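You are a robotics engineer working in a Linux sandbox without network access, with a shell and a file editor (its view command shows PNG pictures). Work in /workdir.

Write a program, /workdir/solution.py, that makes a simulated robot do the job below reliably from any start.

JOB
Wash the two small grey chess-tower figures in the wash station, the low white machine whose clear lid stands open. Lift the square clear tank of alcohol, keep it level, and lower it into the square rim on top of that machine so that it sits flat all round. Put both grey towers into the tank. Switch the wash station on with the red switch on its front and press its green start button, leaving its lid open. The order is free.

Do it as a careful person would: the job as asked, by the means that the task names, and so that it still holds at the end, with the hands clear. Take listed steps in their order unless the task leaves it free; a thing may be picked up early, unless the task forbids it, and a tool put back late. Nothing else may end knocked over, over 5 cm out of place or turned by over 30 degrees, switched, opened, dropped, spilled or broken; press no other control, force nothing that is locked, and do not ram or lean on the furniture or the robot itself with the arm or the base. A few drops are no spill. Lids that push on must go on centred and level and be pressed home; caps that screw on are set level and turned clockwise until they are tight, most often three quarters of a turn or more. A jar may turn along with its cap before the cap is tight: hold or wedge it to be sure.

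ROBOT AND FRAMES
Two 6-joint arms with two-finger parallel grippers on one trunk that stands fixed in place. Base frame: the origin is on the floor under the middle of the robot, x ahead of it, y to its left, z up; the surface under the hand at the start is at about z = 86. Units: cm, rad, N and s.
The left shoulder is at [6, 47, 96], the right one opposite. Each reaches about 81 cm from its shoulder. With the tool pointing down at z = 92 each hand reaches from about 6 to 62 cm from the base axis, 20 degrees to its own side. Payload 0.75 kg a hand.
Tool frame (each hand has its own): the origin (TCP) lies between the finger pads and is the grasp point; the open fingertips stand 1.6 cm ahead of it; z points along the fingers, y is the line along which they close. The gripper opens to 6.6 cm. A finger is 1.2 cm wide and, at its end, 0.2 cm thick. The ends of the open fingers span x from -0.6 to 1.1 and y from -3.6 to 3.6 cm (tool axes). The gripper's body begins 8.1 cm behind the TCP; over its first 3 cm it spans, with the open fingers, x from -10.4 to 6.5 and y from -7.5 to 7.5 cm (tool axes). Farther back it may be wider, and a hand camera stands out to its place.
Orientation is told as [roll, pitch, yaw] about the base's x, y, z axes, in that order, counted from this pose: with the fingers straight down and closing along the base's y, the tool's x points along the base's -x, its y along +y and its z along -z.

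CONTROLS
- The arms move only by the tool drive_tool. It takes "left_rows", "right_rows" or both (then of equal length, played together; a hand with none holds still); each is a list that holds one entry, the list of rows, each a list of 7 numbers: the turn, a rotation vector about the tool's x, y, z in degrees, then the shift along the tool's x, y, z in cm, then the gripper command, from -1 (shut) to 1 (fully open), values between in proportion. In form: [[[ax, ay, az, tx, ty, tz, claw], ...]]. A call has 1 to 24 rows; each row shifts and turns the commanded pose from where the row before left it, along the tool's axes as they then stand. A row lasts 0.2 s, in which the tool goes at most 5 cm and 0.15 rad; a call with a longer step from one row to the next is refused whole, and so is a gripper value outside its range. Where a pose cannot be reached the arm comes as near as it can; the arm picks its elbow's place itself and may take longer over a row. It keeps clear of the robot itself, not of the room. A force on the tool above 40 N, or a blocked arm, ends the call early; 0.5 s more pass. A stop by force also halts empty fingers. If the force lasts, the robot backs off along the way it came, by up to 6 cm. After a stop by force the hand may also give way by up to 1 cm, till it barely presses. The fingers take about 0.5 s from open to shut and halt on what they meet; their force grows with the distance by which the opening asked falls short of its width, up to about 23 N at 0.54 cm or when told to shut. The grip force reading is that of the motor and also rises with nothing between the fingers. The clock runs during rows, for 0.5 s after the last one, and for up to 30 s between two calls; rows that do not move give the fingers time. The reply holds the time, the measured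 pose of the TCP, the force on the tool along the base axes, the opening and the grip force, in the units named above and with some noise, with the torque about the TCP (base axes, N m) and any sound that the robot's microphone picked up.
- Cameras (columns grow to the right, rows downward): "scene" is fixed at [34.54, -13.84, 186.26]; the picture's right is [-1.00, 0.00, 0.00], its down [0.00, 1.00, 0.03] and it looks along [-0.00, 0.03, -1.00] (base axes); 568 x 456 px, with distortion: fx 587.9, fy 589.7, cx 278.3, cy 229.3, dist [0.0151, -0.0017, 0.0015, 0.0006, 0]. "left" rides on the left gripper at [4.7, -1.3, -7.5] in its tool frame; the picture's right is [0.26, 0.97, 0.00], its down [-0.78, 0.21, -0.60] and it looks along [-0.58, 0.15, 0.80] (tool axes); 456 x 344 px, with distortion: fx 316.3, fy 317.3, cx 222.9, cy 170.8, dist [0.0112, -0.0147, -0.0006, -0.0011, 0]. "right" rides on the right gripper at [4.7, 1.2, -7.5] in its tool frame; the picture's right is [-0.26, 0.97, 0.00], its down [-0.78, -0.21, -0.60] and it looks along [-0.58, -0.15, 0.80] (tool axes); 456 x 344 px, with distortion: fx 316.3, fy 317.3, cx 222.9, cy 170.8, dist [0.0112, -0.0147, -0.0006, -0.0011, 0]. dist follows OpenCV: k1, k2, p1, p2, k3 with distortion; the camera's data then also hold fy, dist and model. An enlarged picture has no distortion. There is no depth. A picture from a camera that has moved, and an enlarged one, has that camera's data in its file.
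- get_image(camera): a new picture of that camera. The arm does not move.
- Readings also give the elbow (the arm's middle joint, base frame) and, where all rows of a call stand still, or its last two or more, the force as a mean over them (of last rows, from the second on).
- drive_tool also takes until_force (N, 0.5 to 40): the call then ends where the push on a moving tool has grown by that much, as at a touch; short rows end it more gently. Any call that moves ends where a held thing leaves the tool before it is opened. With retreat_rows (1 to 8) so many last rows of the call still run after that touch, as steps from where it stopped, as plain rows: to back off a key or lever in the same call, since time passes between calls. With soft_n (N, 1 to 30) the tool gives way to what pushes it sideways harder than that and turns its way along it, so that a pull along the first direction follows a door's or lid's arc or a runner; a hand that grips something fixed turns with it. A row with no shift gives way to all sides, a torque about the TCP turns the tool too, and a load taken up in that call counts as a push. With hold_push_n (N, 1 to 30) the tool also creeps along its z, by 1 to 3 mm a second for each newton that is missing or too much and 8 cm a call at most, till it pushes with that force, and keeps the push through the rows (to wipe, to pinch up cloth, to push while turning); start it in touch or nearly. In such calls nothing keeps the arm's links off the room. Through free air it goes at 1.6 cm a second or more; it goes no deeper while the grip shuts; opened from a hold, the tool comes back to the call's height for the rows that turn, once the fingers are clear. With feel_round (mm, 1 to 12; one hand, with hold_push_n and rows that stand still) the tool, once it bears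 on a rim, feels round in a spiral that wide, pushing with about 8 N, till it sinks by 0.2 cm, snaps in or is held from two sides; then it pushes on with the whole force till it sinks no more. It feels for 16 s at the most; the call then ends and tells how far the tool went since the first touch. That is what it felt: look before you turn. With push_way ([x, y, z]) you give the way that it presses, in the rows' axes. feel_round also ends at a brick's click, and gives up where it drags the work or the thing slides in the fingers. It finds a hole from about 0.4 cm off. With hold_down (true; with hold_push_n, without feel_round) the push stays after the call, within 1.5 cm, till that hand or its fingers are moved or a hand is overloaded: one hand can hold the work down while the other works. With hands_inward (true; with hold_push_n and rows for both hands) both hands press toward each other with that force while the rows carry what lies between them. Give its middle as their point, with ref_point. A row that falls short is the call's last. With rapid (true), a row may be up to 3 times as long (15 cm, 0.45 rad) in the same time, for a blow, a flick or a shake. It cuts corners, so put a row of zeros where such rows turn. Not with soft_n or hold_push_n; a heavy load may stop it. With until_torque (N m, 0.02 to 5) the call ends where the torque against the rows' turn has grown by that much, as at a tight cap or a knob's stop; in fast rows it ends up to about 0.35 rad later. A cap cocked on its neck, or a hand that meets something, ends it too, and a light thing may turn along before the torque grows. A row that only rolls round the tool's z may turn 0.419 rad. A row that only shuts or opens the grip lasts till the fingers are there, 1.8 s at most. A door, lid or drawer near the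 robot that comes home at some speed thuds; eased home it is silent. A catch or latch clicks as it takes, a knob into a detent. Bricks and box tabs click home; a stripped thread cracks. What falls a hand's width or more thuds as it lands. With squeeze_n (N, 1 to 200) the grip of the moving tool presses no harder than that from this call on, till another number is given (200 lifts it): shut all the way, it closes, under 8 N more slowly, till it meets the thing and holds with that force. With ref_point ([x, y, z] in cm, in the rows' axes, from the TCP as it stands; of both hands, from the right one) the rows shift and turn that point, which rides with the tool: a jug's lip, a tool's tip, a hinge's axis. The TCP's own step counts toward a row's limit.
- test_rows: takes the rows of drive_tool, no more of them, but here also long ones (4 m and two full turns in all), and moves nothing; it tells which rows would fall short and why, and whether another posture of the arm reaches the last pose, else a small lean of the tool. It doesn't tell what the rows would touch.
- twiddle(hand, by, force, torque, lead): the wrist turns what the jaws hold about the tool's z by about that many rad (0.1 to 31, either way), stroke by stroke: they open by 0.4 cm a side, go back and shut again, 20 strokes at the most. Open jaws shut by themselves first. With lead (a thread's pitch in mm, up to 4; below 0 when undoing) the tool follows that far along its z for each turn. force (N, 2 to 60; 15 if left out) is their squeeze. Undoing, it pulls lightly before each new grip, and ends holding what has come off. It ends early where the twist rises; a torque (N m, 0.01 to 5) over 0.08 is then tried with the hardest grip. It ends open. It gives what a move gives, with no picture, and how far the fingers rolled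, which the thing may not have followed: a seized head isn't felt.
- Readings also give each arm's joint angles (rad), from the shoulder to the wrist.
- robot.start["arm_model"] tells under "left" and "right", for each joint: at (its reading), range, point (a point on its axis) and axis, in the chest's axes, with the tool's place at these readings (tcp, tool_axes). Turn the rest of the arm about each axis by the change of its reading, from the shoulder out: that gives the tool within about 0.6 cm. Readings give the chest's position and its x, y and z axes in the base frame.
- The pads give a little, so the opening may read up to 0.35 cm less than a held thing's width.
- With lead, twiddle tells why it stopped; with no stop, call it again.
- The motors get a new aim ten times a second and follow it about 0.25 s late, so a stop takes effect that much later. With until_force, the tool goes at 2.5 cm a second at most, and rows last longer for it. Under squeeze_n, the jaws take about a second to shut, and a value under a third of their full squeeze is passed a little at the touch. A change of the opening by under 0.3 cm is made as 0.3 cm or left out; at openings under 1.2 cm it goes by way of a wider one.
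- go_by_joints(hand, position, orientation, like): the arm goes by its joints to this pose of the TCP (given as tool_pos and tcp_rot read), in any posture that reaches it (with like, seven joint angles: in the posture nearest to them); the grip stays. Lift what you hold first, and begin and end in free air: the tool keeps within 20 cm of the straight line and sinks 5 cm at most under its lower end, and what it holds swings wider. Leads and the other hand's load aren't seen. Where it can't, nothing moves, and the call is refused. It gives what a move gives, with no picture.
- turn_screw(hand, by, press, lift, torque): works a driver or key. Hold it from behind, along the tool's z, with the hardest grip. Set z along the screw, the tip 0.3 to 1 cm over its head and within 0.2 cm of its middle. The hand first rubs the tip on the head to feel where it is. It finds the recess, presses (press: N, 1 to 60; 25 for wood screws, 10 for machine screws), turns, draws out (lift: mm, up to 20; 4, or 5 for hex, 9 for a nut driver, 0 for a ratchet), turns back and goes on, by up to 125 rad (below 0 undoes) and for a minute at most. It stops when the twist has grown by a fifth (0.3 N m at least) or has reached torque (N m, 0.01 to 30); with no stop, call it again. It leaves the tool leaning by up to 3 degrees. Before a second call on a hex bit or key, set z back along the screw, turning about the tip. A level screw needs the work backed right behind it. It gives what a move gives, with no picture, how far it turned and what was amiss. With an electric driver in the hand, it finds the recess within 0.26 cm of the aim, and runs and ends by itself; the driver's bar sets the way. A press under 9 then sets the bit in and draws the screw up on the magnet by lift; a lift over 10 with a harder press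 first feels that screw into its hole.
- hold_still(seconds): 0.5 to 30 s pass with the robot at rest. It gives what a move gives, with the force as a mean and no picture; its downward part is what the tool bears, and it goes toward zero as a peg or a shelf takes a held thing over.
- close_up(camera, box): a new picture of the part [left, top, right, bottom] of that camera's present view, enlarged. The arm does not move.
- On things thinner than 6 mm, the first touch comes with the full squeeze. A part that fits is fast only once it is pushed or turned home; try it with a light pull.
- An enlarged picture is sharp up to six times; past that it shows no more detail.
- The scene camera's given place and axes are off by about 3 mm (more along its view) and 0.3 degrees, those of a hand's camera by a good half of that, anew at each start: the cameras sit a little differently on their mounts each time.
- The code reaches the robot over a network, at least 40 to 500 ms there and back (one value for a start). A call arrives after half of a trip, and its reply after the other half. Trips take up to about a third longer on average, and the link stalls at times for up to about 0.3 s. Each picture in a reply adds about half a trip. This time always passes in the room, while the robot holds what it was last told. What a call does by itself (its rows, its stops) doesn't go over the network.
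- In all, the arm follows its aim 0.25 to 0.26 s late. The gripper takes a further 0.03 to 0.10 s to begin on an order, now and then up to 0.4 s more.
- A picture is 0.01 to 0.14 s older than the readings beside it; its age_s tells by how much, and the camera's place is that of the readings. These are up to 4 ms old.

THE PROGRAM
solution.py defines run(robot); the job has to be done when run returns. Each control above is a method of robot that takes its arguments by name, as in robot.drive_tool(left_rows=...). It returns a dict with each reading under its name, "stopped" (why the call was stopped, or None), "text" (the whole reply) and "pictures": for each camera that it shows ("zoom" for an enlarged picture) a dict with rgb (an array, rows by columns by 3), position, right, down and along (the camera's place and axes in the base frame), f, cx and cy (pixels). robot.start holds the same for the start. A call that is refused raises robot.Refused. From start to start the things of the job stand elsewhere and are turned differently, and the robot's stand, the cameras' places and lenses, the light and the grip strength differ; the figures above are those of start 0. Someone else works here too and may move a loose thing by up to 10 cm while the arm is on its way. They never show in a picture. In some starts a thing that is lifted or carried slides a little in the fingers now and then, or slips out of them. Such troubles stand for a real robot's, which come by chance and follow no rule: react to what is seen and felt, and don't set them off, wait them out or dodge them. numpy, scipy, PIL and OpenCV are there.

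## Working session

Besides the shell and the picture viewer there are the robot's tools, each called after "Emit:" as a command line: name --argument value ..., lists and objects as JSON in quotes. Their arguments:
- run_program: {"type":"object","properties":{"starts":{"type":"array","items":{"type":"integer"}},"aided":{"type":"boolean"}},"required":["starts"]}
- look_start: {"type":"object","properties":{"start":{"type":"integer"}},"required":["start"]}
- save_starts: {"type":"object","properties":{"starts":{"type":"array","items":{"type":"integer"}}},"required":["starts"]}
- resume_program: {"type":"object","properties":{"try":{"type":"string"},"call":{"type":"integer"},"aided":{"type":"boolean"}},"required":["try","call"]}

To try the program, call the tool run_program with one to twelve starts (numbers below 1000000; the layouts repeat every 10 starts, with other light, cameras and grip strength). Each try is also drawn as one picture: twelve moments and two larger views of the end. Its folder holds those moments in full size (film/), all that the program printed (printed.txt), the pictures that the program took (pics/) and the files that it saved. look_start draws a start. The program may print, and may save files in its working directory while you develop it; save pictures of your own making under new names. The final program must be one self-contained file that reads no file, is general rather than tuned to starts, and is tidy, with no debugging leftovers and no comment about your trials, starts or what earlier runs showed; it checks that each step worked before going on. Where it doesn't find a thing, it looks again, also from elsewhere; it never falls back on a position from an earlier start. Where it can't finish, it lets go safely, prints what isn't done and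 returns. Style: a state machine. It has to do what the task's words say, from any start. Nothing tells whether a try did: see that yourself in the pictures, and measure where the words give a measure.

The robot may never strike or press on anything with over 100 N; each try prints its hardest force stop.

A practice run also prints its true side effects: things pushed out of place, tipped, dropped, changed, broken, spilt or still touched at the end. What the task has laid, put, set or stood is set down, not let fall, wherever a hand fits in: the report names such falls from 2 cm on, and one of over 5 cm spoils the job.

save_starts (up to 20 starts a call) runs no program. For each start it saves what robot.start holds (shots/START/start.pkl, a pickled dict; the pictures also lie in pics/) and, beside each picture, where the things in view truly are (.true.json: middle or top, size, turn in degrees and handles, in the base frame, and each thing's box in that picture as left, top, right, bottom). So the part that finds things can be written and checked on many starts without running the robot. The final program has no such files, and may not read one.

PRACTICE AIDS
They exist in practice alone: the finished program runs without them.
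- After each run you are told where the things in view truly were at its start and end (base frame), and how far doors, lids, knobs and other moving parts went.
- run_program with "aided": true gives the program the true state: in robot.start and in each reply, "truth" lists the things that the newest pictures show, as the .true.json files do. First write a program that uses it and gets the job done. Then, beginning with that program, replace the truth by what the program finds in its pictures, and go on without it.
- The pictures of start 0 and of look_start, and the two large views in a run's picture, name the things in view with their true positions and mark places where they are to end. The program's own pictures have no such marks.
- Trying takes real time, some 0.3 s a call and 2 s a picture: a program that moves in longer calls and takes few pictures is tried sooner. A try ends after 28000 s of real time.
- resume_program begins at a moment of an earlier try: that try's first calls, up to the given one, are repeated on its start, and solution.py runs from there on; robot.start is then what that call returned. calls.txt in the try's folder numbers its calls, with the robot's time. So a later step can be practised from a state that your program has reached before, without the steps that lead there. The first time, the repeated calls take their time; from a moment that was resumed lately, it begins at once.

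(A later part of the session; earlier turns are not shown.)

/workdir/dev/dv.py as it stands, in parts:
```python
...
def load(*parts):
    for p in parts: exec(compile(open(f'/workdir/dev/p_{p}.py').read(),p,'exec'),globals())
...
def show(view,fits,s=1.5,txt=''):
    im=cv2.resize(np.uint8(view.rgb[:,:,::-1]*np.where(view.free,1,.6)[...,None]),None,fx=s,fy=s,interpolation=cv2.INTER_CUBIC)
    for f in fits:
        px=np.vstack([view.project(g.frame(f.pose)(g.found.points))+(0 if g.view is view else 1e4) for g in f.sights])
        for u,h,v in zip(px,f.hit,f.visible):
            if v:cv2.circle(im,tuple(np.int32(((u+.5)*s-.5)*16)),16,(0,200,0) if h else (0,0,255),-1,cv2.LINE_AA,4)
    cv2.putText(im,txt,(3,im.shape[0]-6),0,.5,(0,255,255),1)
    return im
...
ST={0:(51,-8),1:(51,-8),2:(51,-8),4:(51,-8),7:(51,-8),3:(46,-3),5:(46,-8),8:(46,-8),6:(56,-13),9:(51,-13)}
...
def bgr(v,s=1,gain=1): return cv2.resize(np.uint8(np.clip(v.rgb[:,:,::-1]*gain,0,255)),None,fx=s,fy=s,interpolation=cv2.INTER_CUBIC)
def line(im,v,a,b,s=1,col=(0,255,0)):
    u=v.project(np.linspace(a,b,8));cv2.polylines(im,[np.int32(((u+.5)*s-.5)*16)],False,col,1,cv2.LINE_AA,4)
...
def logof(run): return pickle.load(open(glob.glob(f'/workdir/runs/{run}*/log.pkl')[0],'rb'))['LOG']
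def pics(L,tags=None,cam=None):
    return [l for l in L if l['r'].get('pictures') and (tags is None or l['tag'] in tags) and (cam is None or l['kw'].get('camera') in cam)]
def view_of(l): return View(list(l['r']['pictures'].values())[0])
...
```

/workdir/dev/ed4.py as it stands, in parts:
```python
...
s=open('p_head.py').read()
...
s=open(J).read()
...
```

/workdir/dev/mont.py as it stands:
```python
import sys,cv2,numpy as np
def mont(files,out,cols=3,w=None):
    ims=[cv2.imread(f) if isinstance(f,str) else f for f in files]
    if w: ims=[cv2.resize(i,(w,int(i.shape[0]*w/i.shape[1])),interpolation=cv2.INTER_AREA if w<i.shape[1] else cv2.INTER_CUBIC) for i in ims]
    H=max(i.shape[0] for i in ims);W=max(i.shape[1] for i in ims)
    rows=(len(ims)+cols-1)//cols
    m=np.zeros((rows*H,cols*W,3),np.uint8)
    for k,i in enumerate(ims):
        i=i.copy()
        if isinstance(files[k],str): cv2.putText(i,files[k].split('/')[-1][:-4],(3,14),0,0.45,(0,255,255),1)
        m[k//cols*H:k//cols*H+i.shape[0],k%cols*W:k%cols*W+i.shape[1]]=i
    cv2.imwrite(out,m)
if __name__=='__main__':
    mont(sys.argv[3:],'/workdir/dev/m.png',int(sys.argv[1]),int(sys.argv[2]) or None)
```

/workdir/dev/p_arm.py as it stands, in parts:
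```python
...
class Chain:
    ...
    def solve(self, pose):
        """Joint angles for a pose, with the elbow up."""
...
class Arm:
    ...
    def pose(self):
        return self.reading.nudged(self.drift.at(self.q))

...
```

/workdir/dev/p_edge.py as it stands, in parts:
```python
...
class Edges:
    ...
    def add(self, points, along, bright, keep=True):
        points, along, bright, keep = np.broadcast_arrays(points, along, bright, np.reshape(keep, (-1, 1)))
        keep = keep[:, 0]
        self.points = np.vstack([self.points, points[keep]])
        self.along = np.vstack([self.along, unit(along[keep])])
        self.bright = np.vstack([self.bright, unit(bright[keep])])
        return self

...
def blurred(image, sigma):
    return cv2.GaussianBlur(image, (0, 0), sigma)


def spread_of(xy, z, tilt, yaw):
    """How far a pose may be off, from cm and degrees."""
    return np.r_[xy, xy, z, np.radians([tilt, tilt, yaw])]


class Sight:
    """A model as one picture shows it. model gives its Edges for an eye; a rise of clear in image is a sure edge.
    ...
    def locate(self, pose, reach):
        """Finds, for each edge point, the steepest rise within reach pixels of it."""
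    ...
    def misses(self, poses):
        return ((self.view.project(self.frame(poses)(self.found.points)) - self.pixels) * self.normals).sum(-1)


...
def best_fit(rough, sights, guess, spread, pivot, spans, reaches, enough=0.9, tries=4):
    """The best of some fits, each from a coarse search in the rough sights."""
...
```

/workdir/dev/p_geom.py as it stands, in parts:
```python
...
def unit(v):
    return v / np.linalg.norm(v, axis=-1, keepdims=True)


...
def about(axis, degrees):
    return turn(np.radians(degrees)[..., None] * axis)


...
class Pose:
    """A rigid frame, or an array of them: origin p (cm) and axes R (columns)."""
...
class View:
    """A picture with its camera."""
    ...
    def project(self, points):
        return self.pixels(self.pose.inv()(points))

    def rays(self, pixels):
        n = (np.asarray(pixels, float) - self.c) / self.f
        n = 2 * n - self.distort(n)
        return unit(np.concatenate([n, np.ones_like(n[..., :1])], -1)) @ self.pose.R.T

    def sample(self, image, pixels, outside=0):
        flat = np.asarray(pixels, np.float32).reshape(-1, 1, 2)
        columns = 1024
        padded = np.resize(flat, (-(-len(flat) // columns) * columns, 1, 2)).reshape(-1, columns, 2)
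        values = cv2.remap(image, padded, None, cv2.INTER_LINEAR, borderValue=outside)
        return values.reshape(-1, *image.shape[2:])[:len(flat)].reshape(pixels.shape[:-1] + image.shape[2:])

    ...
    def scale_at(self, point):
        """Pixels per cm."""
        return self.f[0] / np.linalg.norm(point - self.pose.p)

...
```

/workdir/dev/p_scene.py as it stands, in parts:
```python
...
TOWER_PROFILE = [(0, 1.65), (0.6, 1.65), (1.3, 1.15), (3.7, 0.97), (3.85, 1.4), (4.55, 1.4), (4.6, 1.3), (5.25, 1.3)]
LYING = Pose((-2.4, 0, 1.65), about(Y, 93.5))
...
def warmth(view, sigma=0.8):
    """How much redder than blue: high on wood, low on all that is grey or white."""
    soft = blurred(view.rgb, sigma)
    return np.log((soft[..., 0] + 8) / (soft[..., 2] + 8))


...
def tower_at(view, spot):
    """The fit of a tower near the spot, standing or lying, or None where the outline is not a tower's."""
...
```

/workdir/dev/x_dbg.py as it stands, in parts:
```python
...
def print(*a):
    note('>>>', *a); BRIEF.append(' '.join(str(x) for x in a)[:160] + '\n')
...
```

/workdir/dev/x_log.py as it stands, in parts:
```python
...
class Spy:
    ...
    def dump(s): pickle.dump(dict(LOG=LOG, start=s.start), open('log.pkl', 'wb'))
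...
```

View /workdir/dev/m.png

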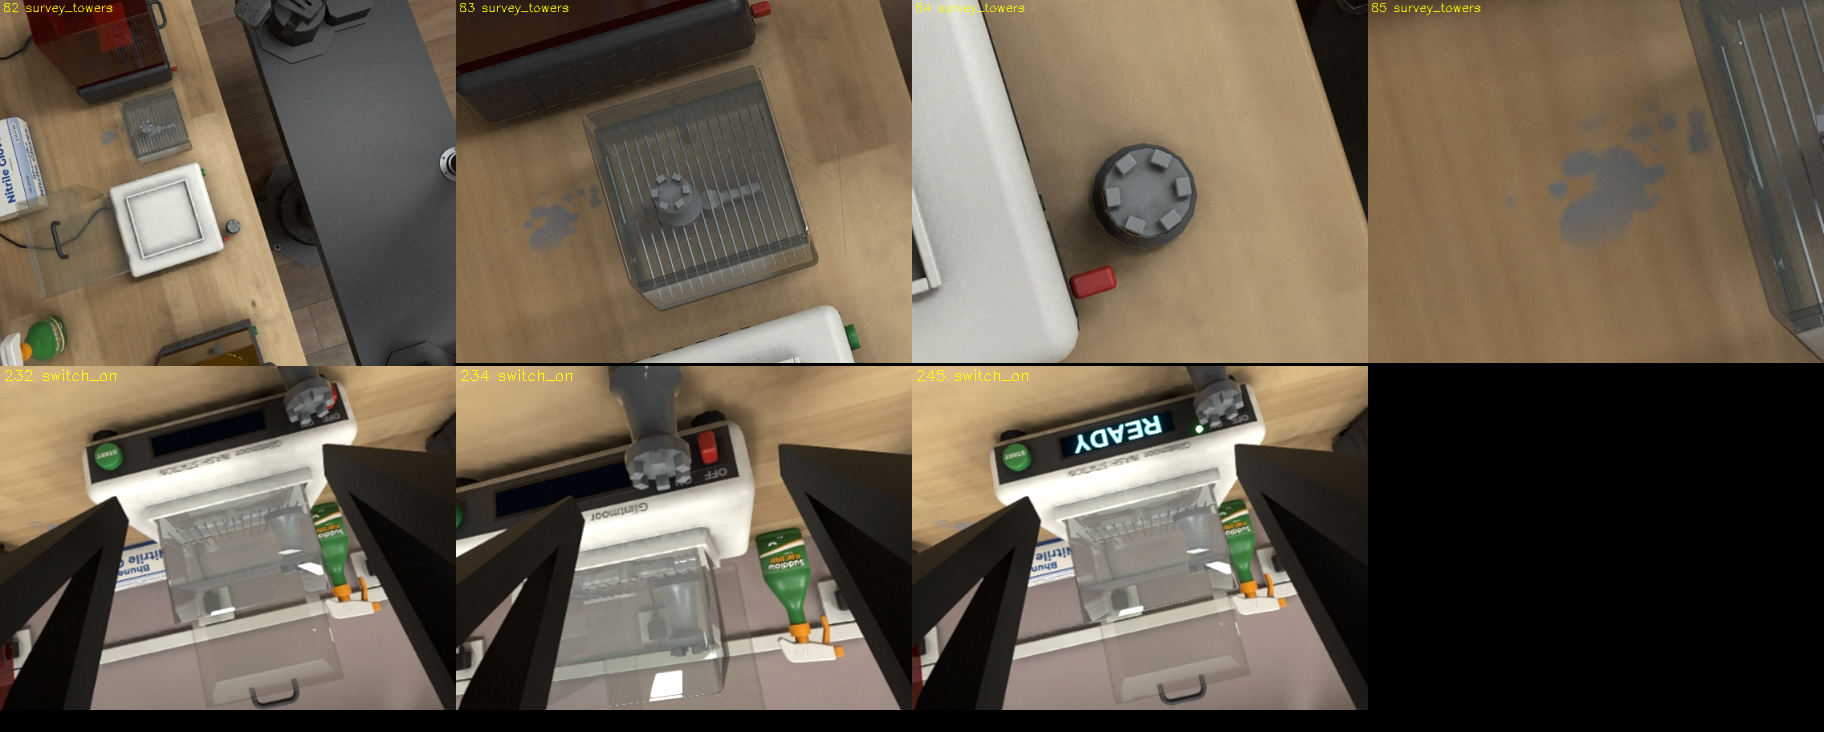

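```bash
cd /workdir/dev; cp -r . /tmp/devbak 2>/dev/null; mkdir -p old/ctx9; cp p_*.py old/ctx9/
cat > j1.py <<'E'
"""collect tower zooms with truth"""
from dv import *
S=[]
for f in sorted(glob.glob('/workdir/runs/0[12]*/log.pkl')):
    run=f.split('/')[-2]
    if int(run[:3])<16: continue
    try: D=pickle.load(open(f,'rb'))
    except Exception as e: print(run,e);continue
    seen=set()
    for l in D['LOG']:
        r=l['r']
        if l['call']=='close_up' and l['kw']['camera']=='scene' and l['tag'] in('orient','survey_towers','release_tank'):
            b=l['kw']['box']
            if b[2]-b[0]>95: continue
            key=tuple(np.round(np.array(b)/4))
            if key in seen: continue
            seen.add(key)
            v=view_of(l);ray=v.rays(v.size/2);spot=v.pose.p+ray*(88.2-v.pose.p[2])/ray[2]
            tw=[t for t in r.get('truth',[]) if 'tower' in t['name'] and np.linalg.norm(np.array(t['centre'][:2])-spot[:2])<2.5]
            S.append(dict(run=run,n=l['n'],pic=r['pictures']['zoom'],spot=spot,truth=tw[0] if tw else None))
pickle.dump(S,open('towerzoom.pkl','wb'))
print(len(S),sum(s['truth'] is not None for s in S))
E
python j1.py
```

```text
208 160
```

```bash
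cd /workdir/dev; cat > j2.py <<'E'
from dv import *
import dv
S=pickle.load(open('towerzoom.pkl','rb'))
def mk(kind):
    def fit_tower(view, guess, spread):
        cm = view.scale_at(guess.p)
        soft = max(1.0, 0.04 * cm)
        image = warmth(view, soft) + kind*np.log(blurred(view.rgb[..., 1], soft) + 8)
        rough, fine = [Sight(view, image, tower_outline, 0.25)], [Sight(view, image, tower_outline, 0.03 / soft)]
        spans, reaches = cm * np.array([1.0, 0.5, 0.25, 0.12]), cm * np.array([0.25, 0.17, 0.17])
        return best_fit(rough, fine, guess, spread, guess(2.5 * Z), spans, reaches, 0.75, 2)
    return fit_tower
out=[]
for s in S:
    v=View(s['pic']);row=[]
    for kind in (0,0.2,0.4,0.7):
        f=mk(kind)(v,Pose([*s['spot'][:2],86]),spread_of(.7,.01,.01,.01))
        err=np.linalg.norm(f.pose.p[:2]-s['truth']['centre'][:2]) if s['truth'] else np.nan
        row.append((f.share,err,*f.pose.p[:2]))
    out.append(row)
out=np.array(out);np.save('/tmp/j2.npy',out)
T=np.array([s['truth'] is not None and s['truth']['tilt']<20 for s in S]);N=np.array([s['truth'] is None for s in S])
for k in range(4):
    print(k,'tower',np.percentile(out[T,k,0],[0,2,5,10,25,50]),'err',np.percentile(out[T,k,1],[50,90,100]),'not',np.percentile(out[N,k,0],[50,75,90,100]))
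for s,o in zip(S,out):
    if (s['truth'] and o[:,0].min()<.8) or (not s['truth'] and o[:,0].max()>.5): print(s['run'],s['n'],s['spot'][:2],s['truth'] and s['truth']['tilt'],o[:,0],o[:,1])
E
time python j2.py
```

```text
0 tower [0.57 0.66 0.7  0.78 0.9  0.93] err [0.47 1.21 1.4 ] not [0.21 0.26 0.28 0.39]
1 tower [0.59 0.63 0.67 0.71 0.89 0.94] err [0.48 1.23 1.39] not [0.23 0.26 0.28 0.39]
2 tower [0.57 0.61 0.64 0.67 0.85 0.93] err [0.47 1.21 1.45] not [0.24 0.27 0.3  0.37]
3 tower [0.23 0.4  0.51 0.59 0.74 0.83] err [0.49 1.37 1.55] not [0.26 0.27 0.33 0.36]
016_start3 59 [28.12  0.85] 0 [0.9  0.9  0.91 0.77] [0.49 0.49 0.49 0.5 ]
016_start6 7 [42.18  4.6 ] 0 [1.   0.86 0.76 0.74] [0.32 0.31 0.31 0.31]
017_start1 56 [ 33.48 -17.46] 0 [0.7  0.86 0.9  0.86] [1.3  1.26 1.21 1.19]
017_start6 7 [42.18  4.6 ] 0 [1.   0.86 0.76 0.76] [0.32 0.31 0.31 0.31]
017_start6 38 [39.28 -0.44] 0 [0.99 0.87 0.96 0.77] [0.3  0.3  0.3  0.31]
018_start4 6 [51.56  8.1 ] 0 [0.91 0.89 0.84 0.79] [1.37 1.37 1.39 1.47]
018_start4 8 [31.17 -4.58] 0 [0.86 0.8  0.79 0.74] [1.4  1.39 1.38 1.37]
018_start4 17 [51.04  7.6 ] 0 [0.91 0.91 0.9  0.76] [1.39 1.39 1.45 1.48]
018_start4 36 [51.09  7.07] 0 [0.91 0.9  0.87 0.79] [1.37 1.38 1.45 1.47]
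018_start5 6 [31.73 10.5 ] 0 [0.97 0.81 0.76 0.76] [0.44 0.42 0.41 0.41]
018_start5 7 [50.29 10.09] 0 [1.   1.   0.93 0.4 ] [0.47 0.45 0.43 0.68]
018_start7 8 [30.52 -5.22] 0 [0.99 0.9  0.76 0.53] [0.65 0.65 0.64 0.29]
018_start8 6 [56.39 11.91] 0 [0.86 0.79 0.84 0.79] [0.55 0.56 0.62 0.64]
018_start8 7 [28.11 15.28] 0 [0.93 0.79 0.73 0.69] [0.52 0.51 0.5  0.49]
018_start9 7 [45.99 10.2 ] 0 [0.87 0.86 0.67 0.47] [1.21 1.28 1.3  1.53]
018_start9 91 [33.09 -0.  ] 0 [0.91 0.97 0.99 0.79] [1.2  1.2  1.21 1.2 ]
019_start13 53 [27.66  0.34] 0 [0.9  0.93 0.93 0.76] [0.69 0.69 0.69 0.55]
019_start14 6 [52.24  8.8 ] 0 [0.9  0.91 0.86 0.71] [0.24 0.25 0.28 0.29]
019_start14 43 [56.25 13.82] 0 [0.86 0.79 0.66 0.54] [0.21 0.27 0.29 0.29]
019_start16 6 [56.58  4.25] 0 [0.94 0.99 0.93 0.54] [0.3  0.3  0.31 0.55]
019_start16 7 [42.19  5.72] 0 [0.84 0.93 0.76 0.73] [0.3  0.33 0.36 0.36]
019_start16 27 [40.57 -4.35] 0 [0.96 0.87 0.77 0.76] [0.34 0.33 0.31 0.3 ]
019_start18 6 [56.96 11.32] 0 [0.91 0.91 0.96 0.7 ] [0.23 0.22 0.2  0.15]
019_start18 7 [28.44 14.7 ] 0 [0.69 0.67 0.63 0.6 ] [0.26 0.26 0.26 0.26]
019_start18 38 [28.17  3.69] 0 [0.94 0.91 0.83 0.73] [0.16 0.21 0.22 0.23]
019_start20 7 [33.12 16.19] 0 [0.67 0.61 0.61 0.59] [0.28 0.29 0.29 0.29]
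019_start20 76 [33.02  3.78] 0 [0.73 0.67 0.67 0.66] [0.18 0.28 0.28 0.28]
019_start21 6 [34.56  5.37] 0 [0.64 0.63 0.59 0.59] [0.25 0.22 0.21 0.2 ]
019_start21 7 [49.03 14.89] 0 [0.99 0.94 0.86 0.23] [0.22 0.22 0.21 1.47]
019_start25 36 [28.64  4.5 ] 0 [0.87 0.97 0.81 0.76] [0.46 0.51 0.53 0.54]
019_start25 46 [29.11 -2.59] 0 [0.8  0.71 0.64 0.64] [0.47 0.57 0.57 0.57]
019_start27 7 [31.07 -4.98] 0 [0.74 0.69 0.66 0.64] [0.78 0.77 0.77 0.76]
019_start27 19 [30.55 -4.94] 0 [0.79 0.69 0.69 0.63] [0.79 0.77 0.77 0.76]
020_start13 37 [28.6   8.39] 93 [0.29 0.26 0.3  0.24] [1.45 0.87 1.09 1.21]
020_start13 59 [ 27.74 -11.98] 95 [0.27 0.19 0.2  0.3 ] [1.24 0.37 0.36 0.41]
020_start14 6 [52.24  8.8 ] 0 [0.9  0.91 0.87 0.71] [0.24 0.25 0.28 0.29]
020_start14 36 [36.58 -6.75] 93 [0.31 0.17 0.24 0.29] [1.35 1.38 1.3  1.83]
020_start14 37 [ 37.45 -10.27] 93 [0.29 0.24 0.41 0.34] [0.74 0.72 2.8  2.12]
020_start14 65 [36.51 -6.83] 93 [0.31 0.17 0.2  0.31] [1.32 1.35 1.43 1.36]
020_start14 96 [36.55 -6.3 ] 93 [0.33 0.21 0.21 0.29] [1.34 1.36 1.41 1.93]
020_start14 97 [37.55 -9.82] 93 [0.23 0.21 0.39 0.39] [0.73 0.73 2.73 2.06]
020_start20 7 [33.12 16.19] 0 [0.66 0.63 0.61 0.59] [0.29 0.29 0.29 0.29]
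020_start20 27 [45.44 10.51] 0 [1.   1.   1.   0.36] [0.15 0.16 0.16 0.48]
020_start20 45 [36.65  5.24] 93 [0.31 0.2  0.24 0.31] [1.24 0.69 0.71 1.38]
020_start20 65 [33.57  3.83] 93 [0.2  0.2  0.29 0.39] [1.21 0.66 0.69 1.05]
020_start27 7 [31.07 -4.98] 0 [0.74 0.69 0.66 0.64] [0.78 0.77 0.77 0.76]
020_start27 19 [30.55 -4.94] 0 [0.73 0.69 0.69 0.64] [0.78 0.77 0.77 0.76]
020_start27 35 [ 49.92 -20.73] 93 [0.29 0.29 0.31 0.27] [0.67 0.68 0.69 0.38]
021_start14 6 [52.24  8.8 ] 0 [0.9  0.91 0.87 0.7 ] [0.24 0.25 0.28 0.29]
021_start20 7 [33.12 16.19] 0 [0.67 0.64 0.61 0.6 ] [0.28 0.29 0.29 0.29]
021_start20 79 [34.16  3.23] 0 [0.73 0.7  0.67 0.66] [0.22 0.22 0.22 0.22]
022_start16 6 [56.58  4.25] 0 [0.94 1.   0.93 0.5 ] [0.3  0.3  0.31 0.56]
022_start16 7 [42.19  5.72] 0 [0.84 0.93 0.76 0.73] [0.3  0.32 0.36 0.36]
022_start18 6 [57.05 11.29] 0 [0.91 0.94 0.97 0.79] [0.22 0.21 0.19 0.2 ]
022_start18 7 [28.44 14.7 ] 0 [0.7  0.67 0.64 0.6 ] [0.26 0.26 0.26 0.26]
022_start18 38 [28.61  4.15] 0 [0.91 0.99 0.89 0.77] [0.18 0.21 0.23 0.24]
022_start18 47 [32.19  9.69] 0 [0.73 0.71 0.71 0.67] [0.13 0.25 0.25 0.25]
022_start25 36 [28.62  4.03] 0 [0.89 0.89 0.81 0.74] [0.44 0.5  0.52 0.52]
022_start9 7 [45.99 10.2 ] 0 [0.86 0.89 0.69 0.43] [1.21 1.25 1.3  1.53]
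023_start25 36 [28.62  4.03] 0 [0.9  0.99 0.8  0.73] [0.47 0.52 0.54 0.55]
023_start25 54 [50.47 10.21] 0 [0.94 0.94 0.91 0.79] [0.54 0.52 0.49 0.49]
023_start9 7 [45.99 10.2 ] 0 [0.84 0.89 0.67 0.44] [1.21 1.24 1.3  1.55]
024_start21 6 [34.56  5.37] 0 [0.64 0.63 0.59 0.59] [0.25 0.22 0.21 0.2 ]
024_start21 7 [49.03 14.89] 0 [0.97 0.94 0.87 0.23] [0.22 0.21 0.21 1.46]
024_start21 26 [37.08 -2.46] 0 [0.57 0.59 0.57 0.54] [0.27 0.34 0.35 0.35]
024_start4 6 [51.56  8.1 ] 0 [0.91 0.9  0.86 0.77] [1.37 1.37 1.39 1.47]
024_start4 8 [31.14 -4.49] 0 [0.81 0.8  0.79 0.74] [1.4  1.39 1.39 1.38]
024_start4 17 [51.04  7.6 ] 0 [0.91 0.91 0.91 0.77] [1.39 1.39 1.44 1.48]
024_start4 19 [31.17 -4.58] 0 [0.86 0.8  0.79 0.74] [1.4  1.39 1.38 1.37]
024_start4 35 [51.09  7.07] 0 [0.91 0.89 0.9  0.79] [1.37 1.38 1.44 1.46]
real	2m39.400s
user	2m40.151s
sys	0m3.982s
```

```bash
cd /workdir/dev; cat > j3.py <<'E'
from dv import *
S=pickle.load(open('towerzoom.pkl','rb'))
ims=[]
for s in S:
    if (s['run'],s['n']) in [('024_start21',26),('024_start21',6),('019_start20',7),('019_start18',7),('017_start1',56),('019_start27',7)]:
        v=View(s['pic']);f=fit_tower(v,Pose([*s['spot'][:2],86]),spread_of(.7,.01,.01,.01))
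        c=np.int32(v.project(f.pose(2*Z)));r=110
        crop=lambda im:cv2.getRectSubPix(im,(2*r*2,2*r*2),(float(c[0]*2),float(c[1]*2)))
        ims.append(crop(show(v,[f],2)))
        w=warmth(v,1.2);ims.append(crop(cv2.resize(cv2.cvtColor(np.uint8(np.clip(w*250+40,0,255)),cv2.COLOR_GRAY2BGR),None,fx=2,fy=2)))
        print(s['run'],v.pose.p,f.share,v.scale_at(f.pose.p))
mont(ims,'m.png',4,440)
E
python j3.py
```

```text
017_start1 [ 53.9   30.05 191.56] 0.7 29.949419184387704
019_start18 [ 34.13  18.68 196.31] 0.6857142857142857 36.11548868310779
019_start20 [ 35.79  10.89 197.72] 0.6714285714285714 36.70098840155309
019_start27 [ 43.76   5.71 197.21] 0.7428571428571429 32.15574155466657
024_start21 [ 40.18   0.43 189.69] 0.6428571428571429 36.283715377919044
024_start21 [ 40.18   0.43 189.69] 0.5714285714285714 36.908007703773066
```

View /workdir/dev/m.png

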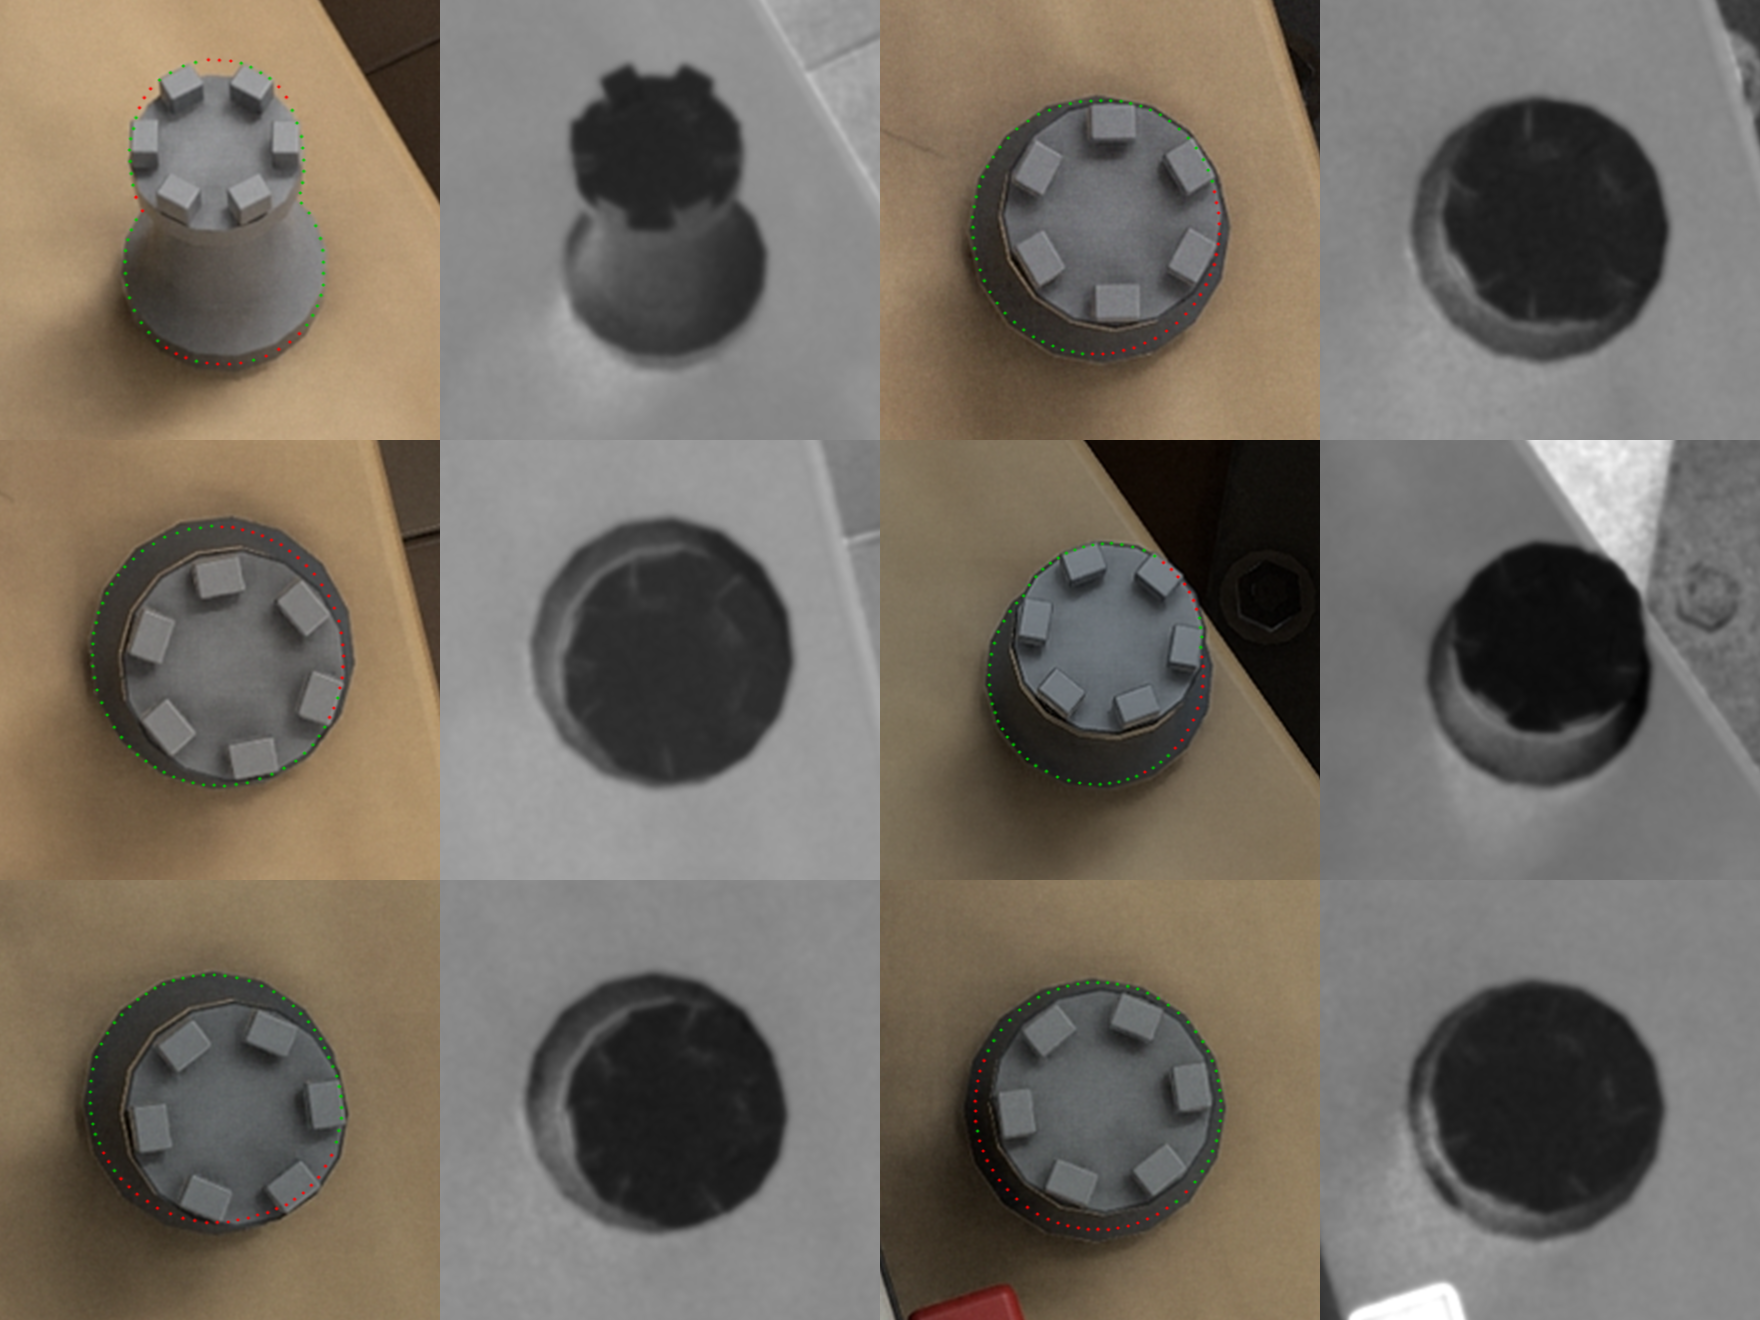

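```bash
cd /workdir/dev; cat > j4.py <<'E'
from dv import *
import dv
S=pickle.load(open('towerzoom.pkl','rb'))
print([s['truth'] for s in S if s['truth']][0])
rows=[]
for s in S:
    if not s['truth'] or s['truth']['tilt']>20: continue
    if int(s['run'][:3])>19: continue
    v=View(s['pic']);f=fit_tower(v,Pose([*s['spot'][:2],86]),spread_of(.7,.01,.01,.01))
    g=f.sights[0];cm=v.scale_at(f.pose.p)
    g.locate(f.pose,.25*cm)
    # linear model: miss = shift + dr(z)
    m=-g.misses(f.pose)/cm
    rows.append((g.found.points.copy(),g.normals.copy(),m,g.weight.copy(),np.degrees(np.arccos(unit(v.pose.p-f.pose.p)[2]))))
pickle.dump(rows,open('/tmp/j4.pkl','wb'))
bins=np.array([-1,.25,.8,1.4,3.6,4.2,4.8,6])
A=[];b=[];W=[]
for i,(p,n,m,w,a) in enumerate(rows):
    M=np.zeros((len(m),2*len(rows)+len(bins)-1));M[:,2*i:2*i+2]=n
    k=np.digitize(p[:,2],bins)-1;M[np.arange(len(m)),2*len(rows)+k]=1
    A.append(M);b.append(m);W.append(w)
A=np.vstack(A);b=np.hstack(b);W=np.hstack(W);w=W
for _ in range(10):
    x=np.linalg.solve(A.T*w@A+1e-3*np.eye(A.shape[1]),A.T@(w*b));w=W/(1+((A@x-b)/.05)**2)
print(bins,x[2*len(rows):],A[:,2*len(rows):].sum(0))
E
python j4.py
```

```text
{'name': 'washed tower figure', 'centre': [41.9, 11.9, 88.6], 'size': [3.4, 3.2, 5.3], 'yaw': 66.0, 'tilt': 0, 'foot_top_z': [86.0, 91.3]}
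[-1.    0.25  0.8   1.4   3.6   4.2   4.8   6.  ] [ 0.04  0.04  0.    0.    0.   -0.   -0.02] [2029. 1324.    0.    0.  282.  872.  953.]
```

```bash
cd /workdir/dev; python - <<'E'
from dv import *
L=logof('024_start21')
l=[l for l in pics(L) if l['n']==234][0]
v=view_of(l)
ims=[cv2.resize(bgr(v,1,1.6)[0:140,130:290],None,fx=5,fy=5,interpolation=cv2.INTER_CUBIC)]
S=pickle.load(open('towerzoom.pkl','rb'))
for s in S:
    if (s['run'],s['n']) in [('020_start20',45),('020_start13',37)]:
        v=View(s['pic']);f=tower_at(v,s['spot']);print(f.share)
        ims.append(show(v,[f],2))
mont(ims,'m.png',3,640)
E
```

```text
0.7
0.6571428571428571
```

View /workdir/dev/m.png

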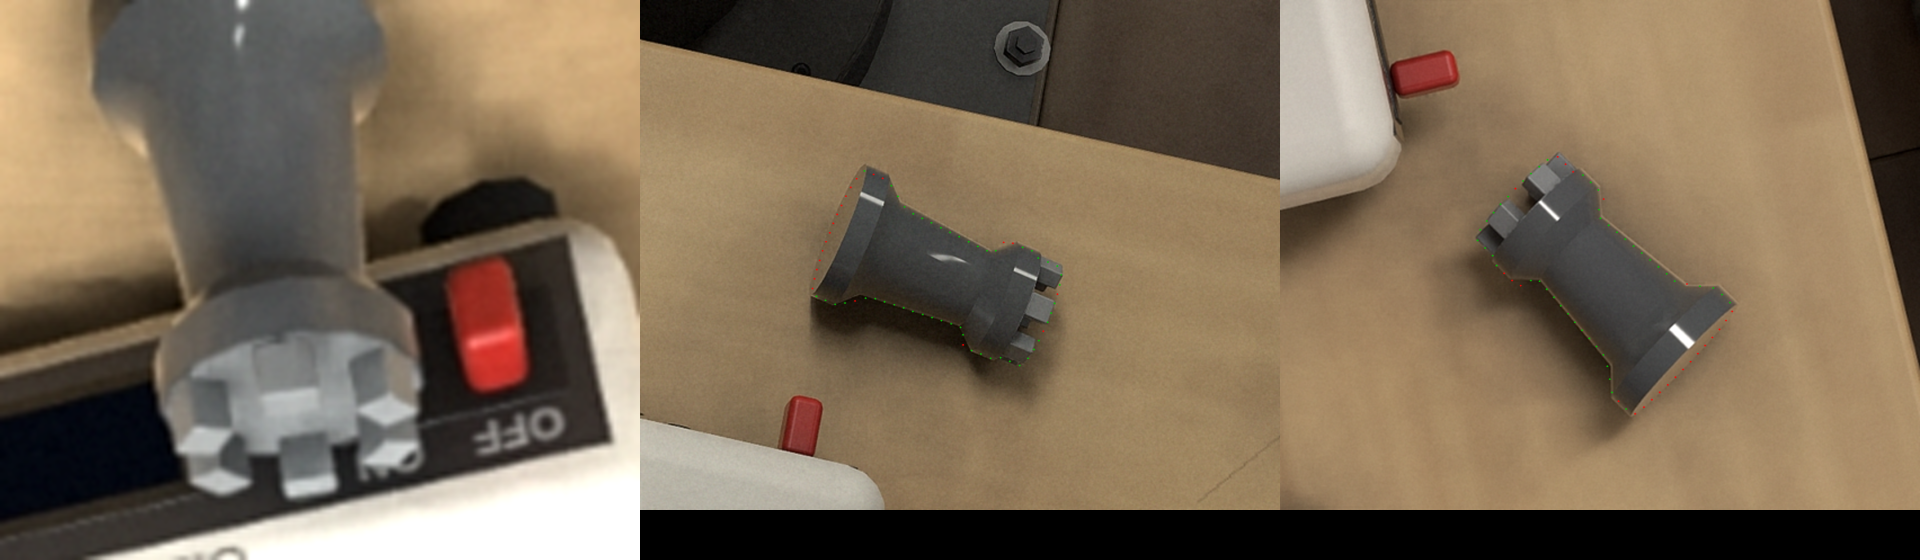

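```bash
cd /workdir/dev; python - <<'E'
from dv import *
S=pickle.load(open('towerzoom.pkl','rb'))
ims=[]
for s in S:
    if (s['run'],s['n']) in [('020_start20',45),('020_start20',65),('020_start13',37)]:
        v=View(s['pic']);f=tower_at(v,s['spot']);p=f.pose
        ax=p.R[:,2];side=unit(np.cross(ax,v.pose.p-p.p))
        zz,rr=np.meshgrid(np.arange(-.5,6,.01),np.arange(-2.2,2.2,.01))
        im=np.uint8(np.clip(v.sample(v.rgb,v.project((p.p+zz[...,None]*ax+rr[...,None]*side).reshape(-1,3)).reshape(*zz.shape,2))[...,::-1]*1.4,0,255)).copy()
        for z in np.arange(0,6,.5):cv2.line(im,(int(z*100+50),0),(int(z*100+50),440),(255,200,0) if z%1==0 else (160,120,0),1)
        for r in (-1.75,-1.4,-1,1,1.4,1.75):cv2.line(im,(0,int(r*100+220)),(650,int(r*100+220)),(0,200,255),1)
        for sg in(1,-1):cv2.polylines(im,[np.int32([(z*100+50,sg*r*100+220) for z,r in TOWER_PROFILE])],False,(0,255,0),1)
        ims.append(im)
mont(ims,'m.png',3,650)
E
```

```text
(no output)
```

View /workdir/dev/m.png

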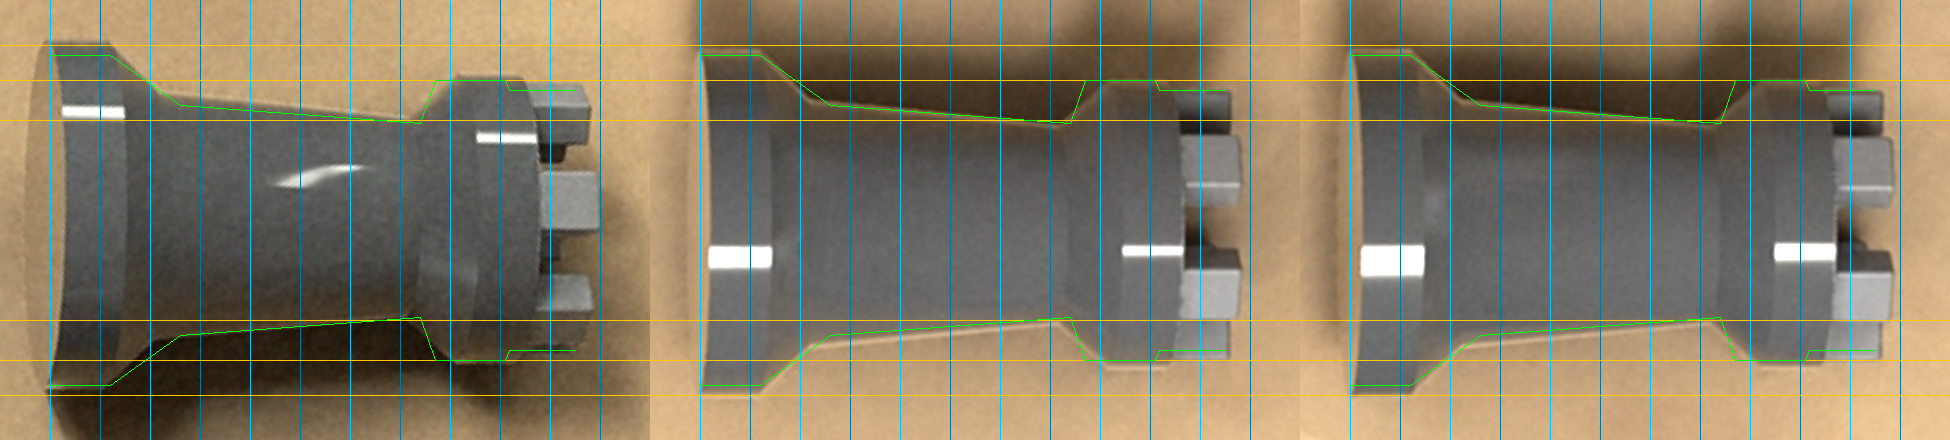

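```bash
cd /workdir/dev; cat > j5.py <<'E'
from dv import *
import dv
S=pickle.load(open('towerzoom.pkl','rb'))
NEW=[(0, 1.72), (0.6, 1.72), (1.1, 1.23), (3.6, 1.0), (4.1, 1.42), (4.7, 1.42), (4.75, 1.3), (5.25, 1.3)]
OLD=list(dv.TOWER_PROFILE)
res={}
for name,prof in (('old',OLD),('new',NEW)):
    dv.TOWER_PROFILE[:]=prof
    out=[]
    for s in S:
        v=View(s['pic'])
        if s['truth'] and s['truth']['tilt']<20: f=fit_tower(v,Pose([*s['spot'][:2],86]),spread_of(.7,.01,.01,.01))
        elif name=='old': out.append((np.nan,np.nan));continue
        else:
            place=Pose([*s['spot'][:2],86])
            f=max([fit_tower(v,place,spread_of(.7,.01,.01,.01))]+[fit_tower(v, place @ Pose(R=about(Z, yaw)) @ LYING, spread_of(0.7, 0.01, 0.01, 15)) for yaw in range(0, 360, 45)],key=lambda f:f.share*(f.hit.sum()>25))
        out.append((f.share,f.hit.sum()))
    out=np.array(out)
    T=np.array([s['truth'] is not None and s['truth']['tilt']<20 for s in S]);N=np.array([s['truth'] is None for s in S])
    print(name,'tower',np.percentile(out[T,0],[0,2,5,10,25,50]),'lying',out[~T&~N,0],'not',np.percentile(out[N,0],[50,75,90,100]))
E
python j5.py
cat > j6.py <<'E'
"""natural moves of towers/tank: changes of truth while no hand is near"""
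from dv import *
for f in sorted(glob.glob('/workdir/runs/0*/log.pkl')):
    run=f.split('/')[-2]
    if int(run[:3])<13: continue
    try: D=pickle.load(open(f,'rb'))
    except Exception: continue
    known={};st=None;held=False
    for l in [dict(r=D['start'],n=0,tag='',last=D['start'])]+D['LOG']:
        if min(l['last']['left_finger_gap'],l['last']['right_finger_gap'])<3.5: break
        for t in l['r'].get('truth',[]):
            if t['name']=='wash station': st=np.array(t['centre'])
            if 'tower' in t['name'] or t['name']=='wash tank':
                c=np.array(t['centre']);k=known.setdefault(t['name'],c)
                if np.linalg.norm(c-k)>.5:
                    s=np.array(ST[int(run.split('start')[1])%10]);print(run,l['n'],l['tag'],t['name'],k[:2]-s,'->',c[:2]-s,'by %.1f'%np.linalg.norm(c-k));known[t['name']]=c
E
python j6.py
```

```text
old tower [0.57 0.66 0.7  0.78 0.9  0.93] lying [nan nan nan nan nan nan nan nan nan nan] not [nan nan nan nan]
new tower [0.54 0.64 0.69 0.76 0.81 0.87] lying [0.76 0.71 0.8  0.81 0.8  0.81 0.79 0.74 0.73 0.4 ] not [0.21 0.27 0.31 0.47]
016_start3 18 fetch_tower sticky tower figure [-15.8   7.6] -> [-16.2  -0.7] by 8.3
016_start3 19 fetch_tower sticky tower figure [-16.2  -0.7] -> [-16.2  -1.9] by 1.2
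018_start2 24 fetch_tower sticky tower figure [-15.1   1.3] -> [-14.1  -4.7] by 6.1
018_start2 25 fetch_tower sticky tower figure [-14.1  -4.7] -> [-13.8  -6. ] by 1.3
019_start16 20 fetch_tower sticky tower figure [-13.6  18.2] -> [-14.4  13.2] by 5.1
019_start16 21 fetch_tower sticky tower figure [-14.4  13.2] -> [-15.1   8.6] by 4.7
020_start20 20 fetch_tower washed tower figure [-13.7  14.9] -> [-6.  18.6] by 8.5
021_start13 20 fetch_tower sticky tower figure [-15.8   7.6] -> [-17.   14.4] by 6.9
023_start3 18 fetch_tower sticky tower figure [-15.8   7.6] -> [-14.8  -0.4] by 8.1
023_start3 19 fetch_tower sticky tower figure [-14.8  -0.4] -> [-14.6  -2.3] by 1.9
024_start21 20 fetch_tower sticky tower figure [-16.4  13.7] -> [-14.4   7.2] by 6.8
024_start21 21 fetch_tower sticky tower figure [-14.4   7.2] -> [-14.1   6.2] by 1.0
```

```bash
cd /workdir/dev; cat > j6.py <<'E'
"""natural moves of towers/tank: changes of truth on the table with no grip in between"""
from dv import *
tot=0;hit=set()
for f in sorted(glob.glob('/workdir/runs/0*/log.pkl')):
    run=f.split('/')[-2]
    if int(run[:3])<int(sys.argv[1]): continue
    try: D=pickle.load(open(f,'rb'))
    except Exception: continue
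    known={};tot+=1;s=np.array(ST[int(run.split('start')[1].split('_')[0])%10])
    for l in [dict(r=D['start'],n=0,tag='',last=D['start'])]+D['LOG']:
        for side in('left','right'):
            if l['last'][side+'_finger_gap']<3.5:
                for k in list(known):
                    if np.linalg.norm(known[k][:2]-l['last'][side+'_tool_pos'][:2])<9: known.pop(k)
        if min(l['last']['left_finger_gap'],l['last']['right_finger_gap'])<3.5: continue
        for t in l['r'].get('truth',[]):
            if 'tower' in t['name'] or t['name']=='wash tank':
                c=np.array(t['centre']);k=known.setdefault(t['name'],c)
                if np.linalg.norm(c-k)>.5:
                    if np.linalg.norm(c-k)>2.5 and k[2]<91.1: print(run,l['n'],l['tag'],t['name'][:6],k[:2]-s,'->',c[:2]-s,'by %.1f'%np.linalg.norm(c-k));hit.add(run)
                    known[t['name']]=c
print(len(hit),tot)
E
python j6.py 13
cat > j5.py <<'E'
from dv import *
import dv
S=pickle.load(open('towerzoom.pkl','rb'))
S=[s for s in S if s['truth'] is None or s['truth']['tilt']<20]
L=logof('024_start21')
for l in L:
    if l['n'] in (84,88,101,105): S.append(dict(pic=l['r']['pictures']['zoom'],spot=np.array([37.2,-2.3]),truth=dict(tilt=0)))
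T=np.array([s['truth'] is not None for s in S])
def prof(b): return [(0, b[0]), (0.6, b[1]), (1.2, 1.17), (3.6, 0.97), (4.0, 1.4), (4.6, 1.4), (4.65, 1.3), (5.25, 1.3)]
for b,last,k in (((1.62,1.7),.17,0),((1.62,1.7),.24,0),((1.68,1.68),.24,0),((1.62,1.72),.24,.15),((1.62,1.7),.3,0)):
    dv.TOWER_PROFILE[:]=prof(b);out=[]
    for s in S:
        view=View(s['pic']);guess=Pose([*s['spot'][:2],86]);cm = view.scale_at(guess.p);soft = max(1.0, 0.04 * cm)
        image = warmth(view, soft)+k*np.log(blurred(view.rgb[..., 1], soft) + 8)
        rough, fine = [Sight(view, image, tower_outline, 0.25)], [Sight(view, image, tower_outline, 0.03 / soft)]
        spans, reaches = cm * np.array([1.0, 0.5, 0.25, 0.12]), cm * np.array([0.3, last, last])
        out.append(best_fit(rough, fine, guess, spread_of(.7,.01,.01,.01), guess(2.5 * Z), spans, reaches, 0.75, 2).share)
    out=np.array(out)
    print(b,last,k,'tower',np.percentile(out[T],[0,2,5,10,25,50]),out[-4:],'not',np.percentile(out[~T],[50,75,90,100]),flush=True)
E
python j5.py
```

```text
016_start3 18 fetch_tower sticky [-15.8   7.6] -> [-16.2  -0.7] by 8.3
017_start0 57 fetch_tower sticky [-18.3  24. ] -> [-15.7  18.2] by 6.4
017_start0 58 fetch_tower sticky [-15.7  18.2] -> [-14.5  15.6] by 2.9
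018_start2 24 fetch_tower sticky [-15.1   1.3] -> [-14.1  -4.7] by 6.1
018_start7 35 fetch_tower washed [-15.   22.8] -> [-15.8  25.8] by 3.1
018_start9 43 fetch_tower washed [-17.6  13.8] -> [-16.3  10.7] by 3.4
018_start9 44 fetch_tower washed [-16.3  10.7] -> [-14.1   5.5] by 5.6
019_start14 37 fetch_tower washed [ 0.8 16.5] -> [ 5.1 21.7] by 6.7
019_start16 20 fetch_tower sticky [-13.6  18.2] -> [-14.4  13.2] by 5.1
019_start16 21 fetch_tower sticky [-14.4  13.2] -> [-15.1   8.6] by 4.7
019_start21 58 fetch_tower washed [-17.3  -8.2] -> [-12.9 -15.7] by 8.7
019_start25 38 fetch_tower sticky [-17.7  12.2] -> [-17.1   5.7] by 6.5
020_start20 20 fetch_tower washed [-13.7  14.9] -> [-6.  18.6] by 8.5
021_start13 20 fetch_tower sticky [-15.8   7.6] -> [-17.   14.4] by 6.9
022_start18 40 fetch_tower sticky [-17.5  12.4] -> [-14.6  17.3] by 5.7
022_start25 55 fetch_tower washed [ 4.3 18.4] -> [ 8.1 14.7] by 5.3
023_start3 18 fetch_tower sticky [-15.8   7.6] -> [-14.8  -0.4] by 8.1
024_start21 20 fetch_tower sticky [-16.4  13.7] -> [-14.4   7.2] by 6.8
15 39
(1.62, 1.7) 0.17 0 tower [0.73 0.8  0.87 0.91 0.94 0.99] [1. 1. 1. 1.] not [0.23 0.26 0.29 0.4 ]
(1.62, 1.7) 0.24 0 tower [0.86 0.9  0.94 0.96 1.   1.  ] [1. 1. 1. 1.] not [0.26 0.29 0.33 0.43]
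(1.68, 1.68) 0.24 0 tower [0.83 0.89 0.89 0.93 0.94 1.  ] [1. 1. 1. 1.] not [0.26 0.3  0.33 0.41]
(1.62, 1.72) 0.24 0.15 tower [0.9  0.92 0.96 0.99 1.   1.  ] [1. 1. 1. 1.] not [0.26 0.31 0.33 0.43]
(1.62, 1.7) 0.3 0 tower [0.91 0.92 0.97 0.99 1.   1.  ] [1. 1. 1. 1.] not [0.29 0.34 0.37 0.44]
```

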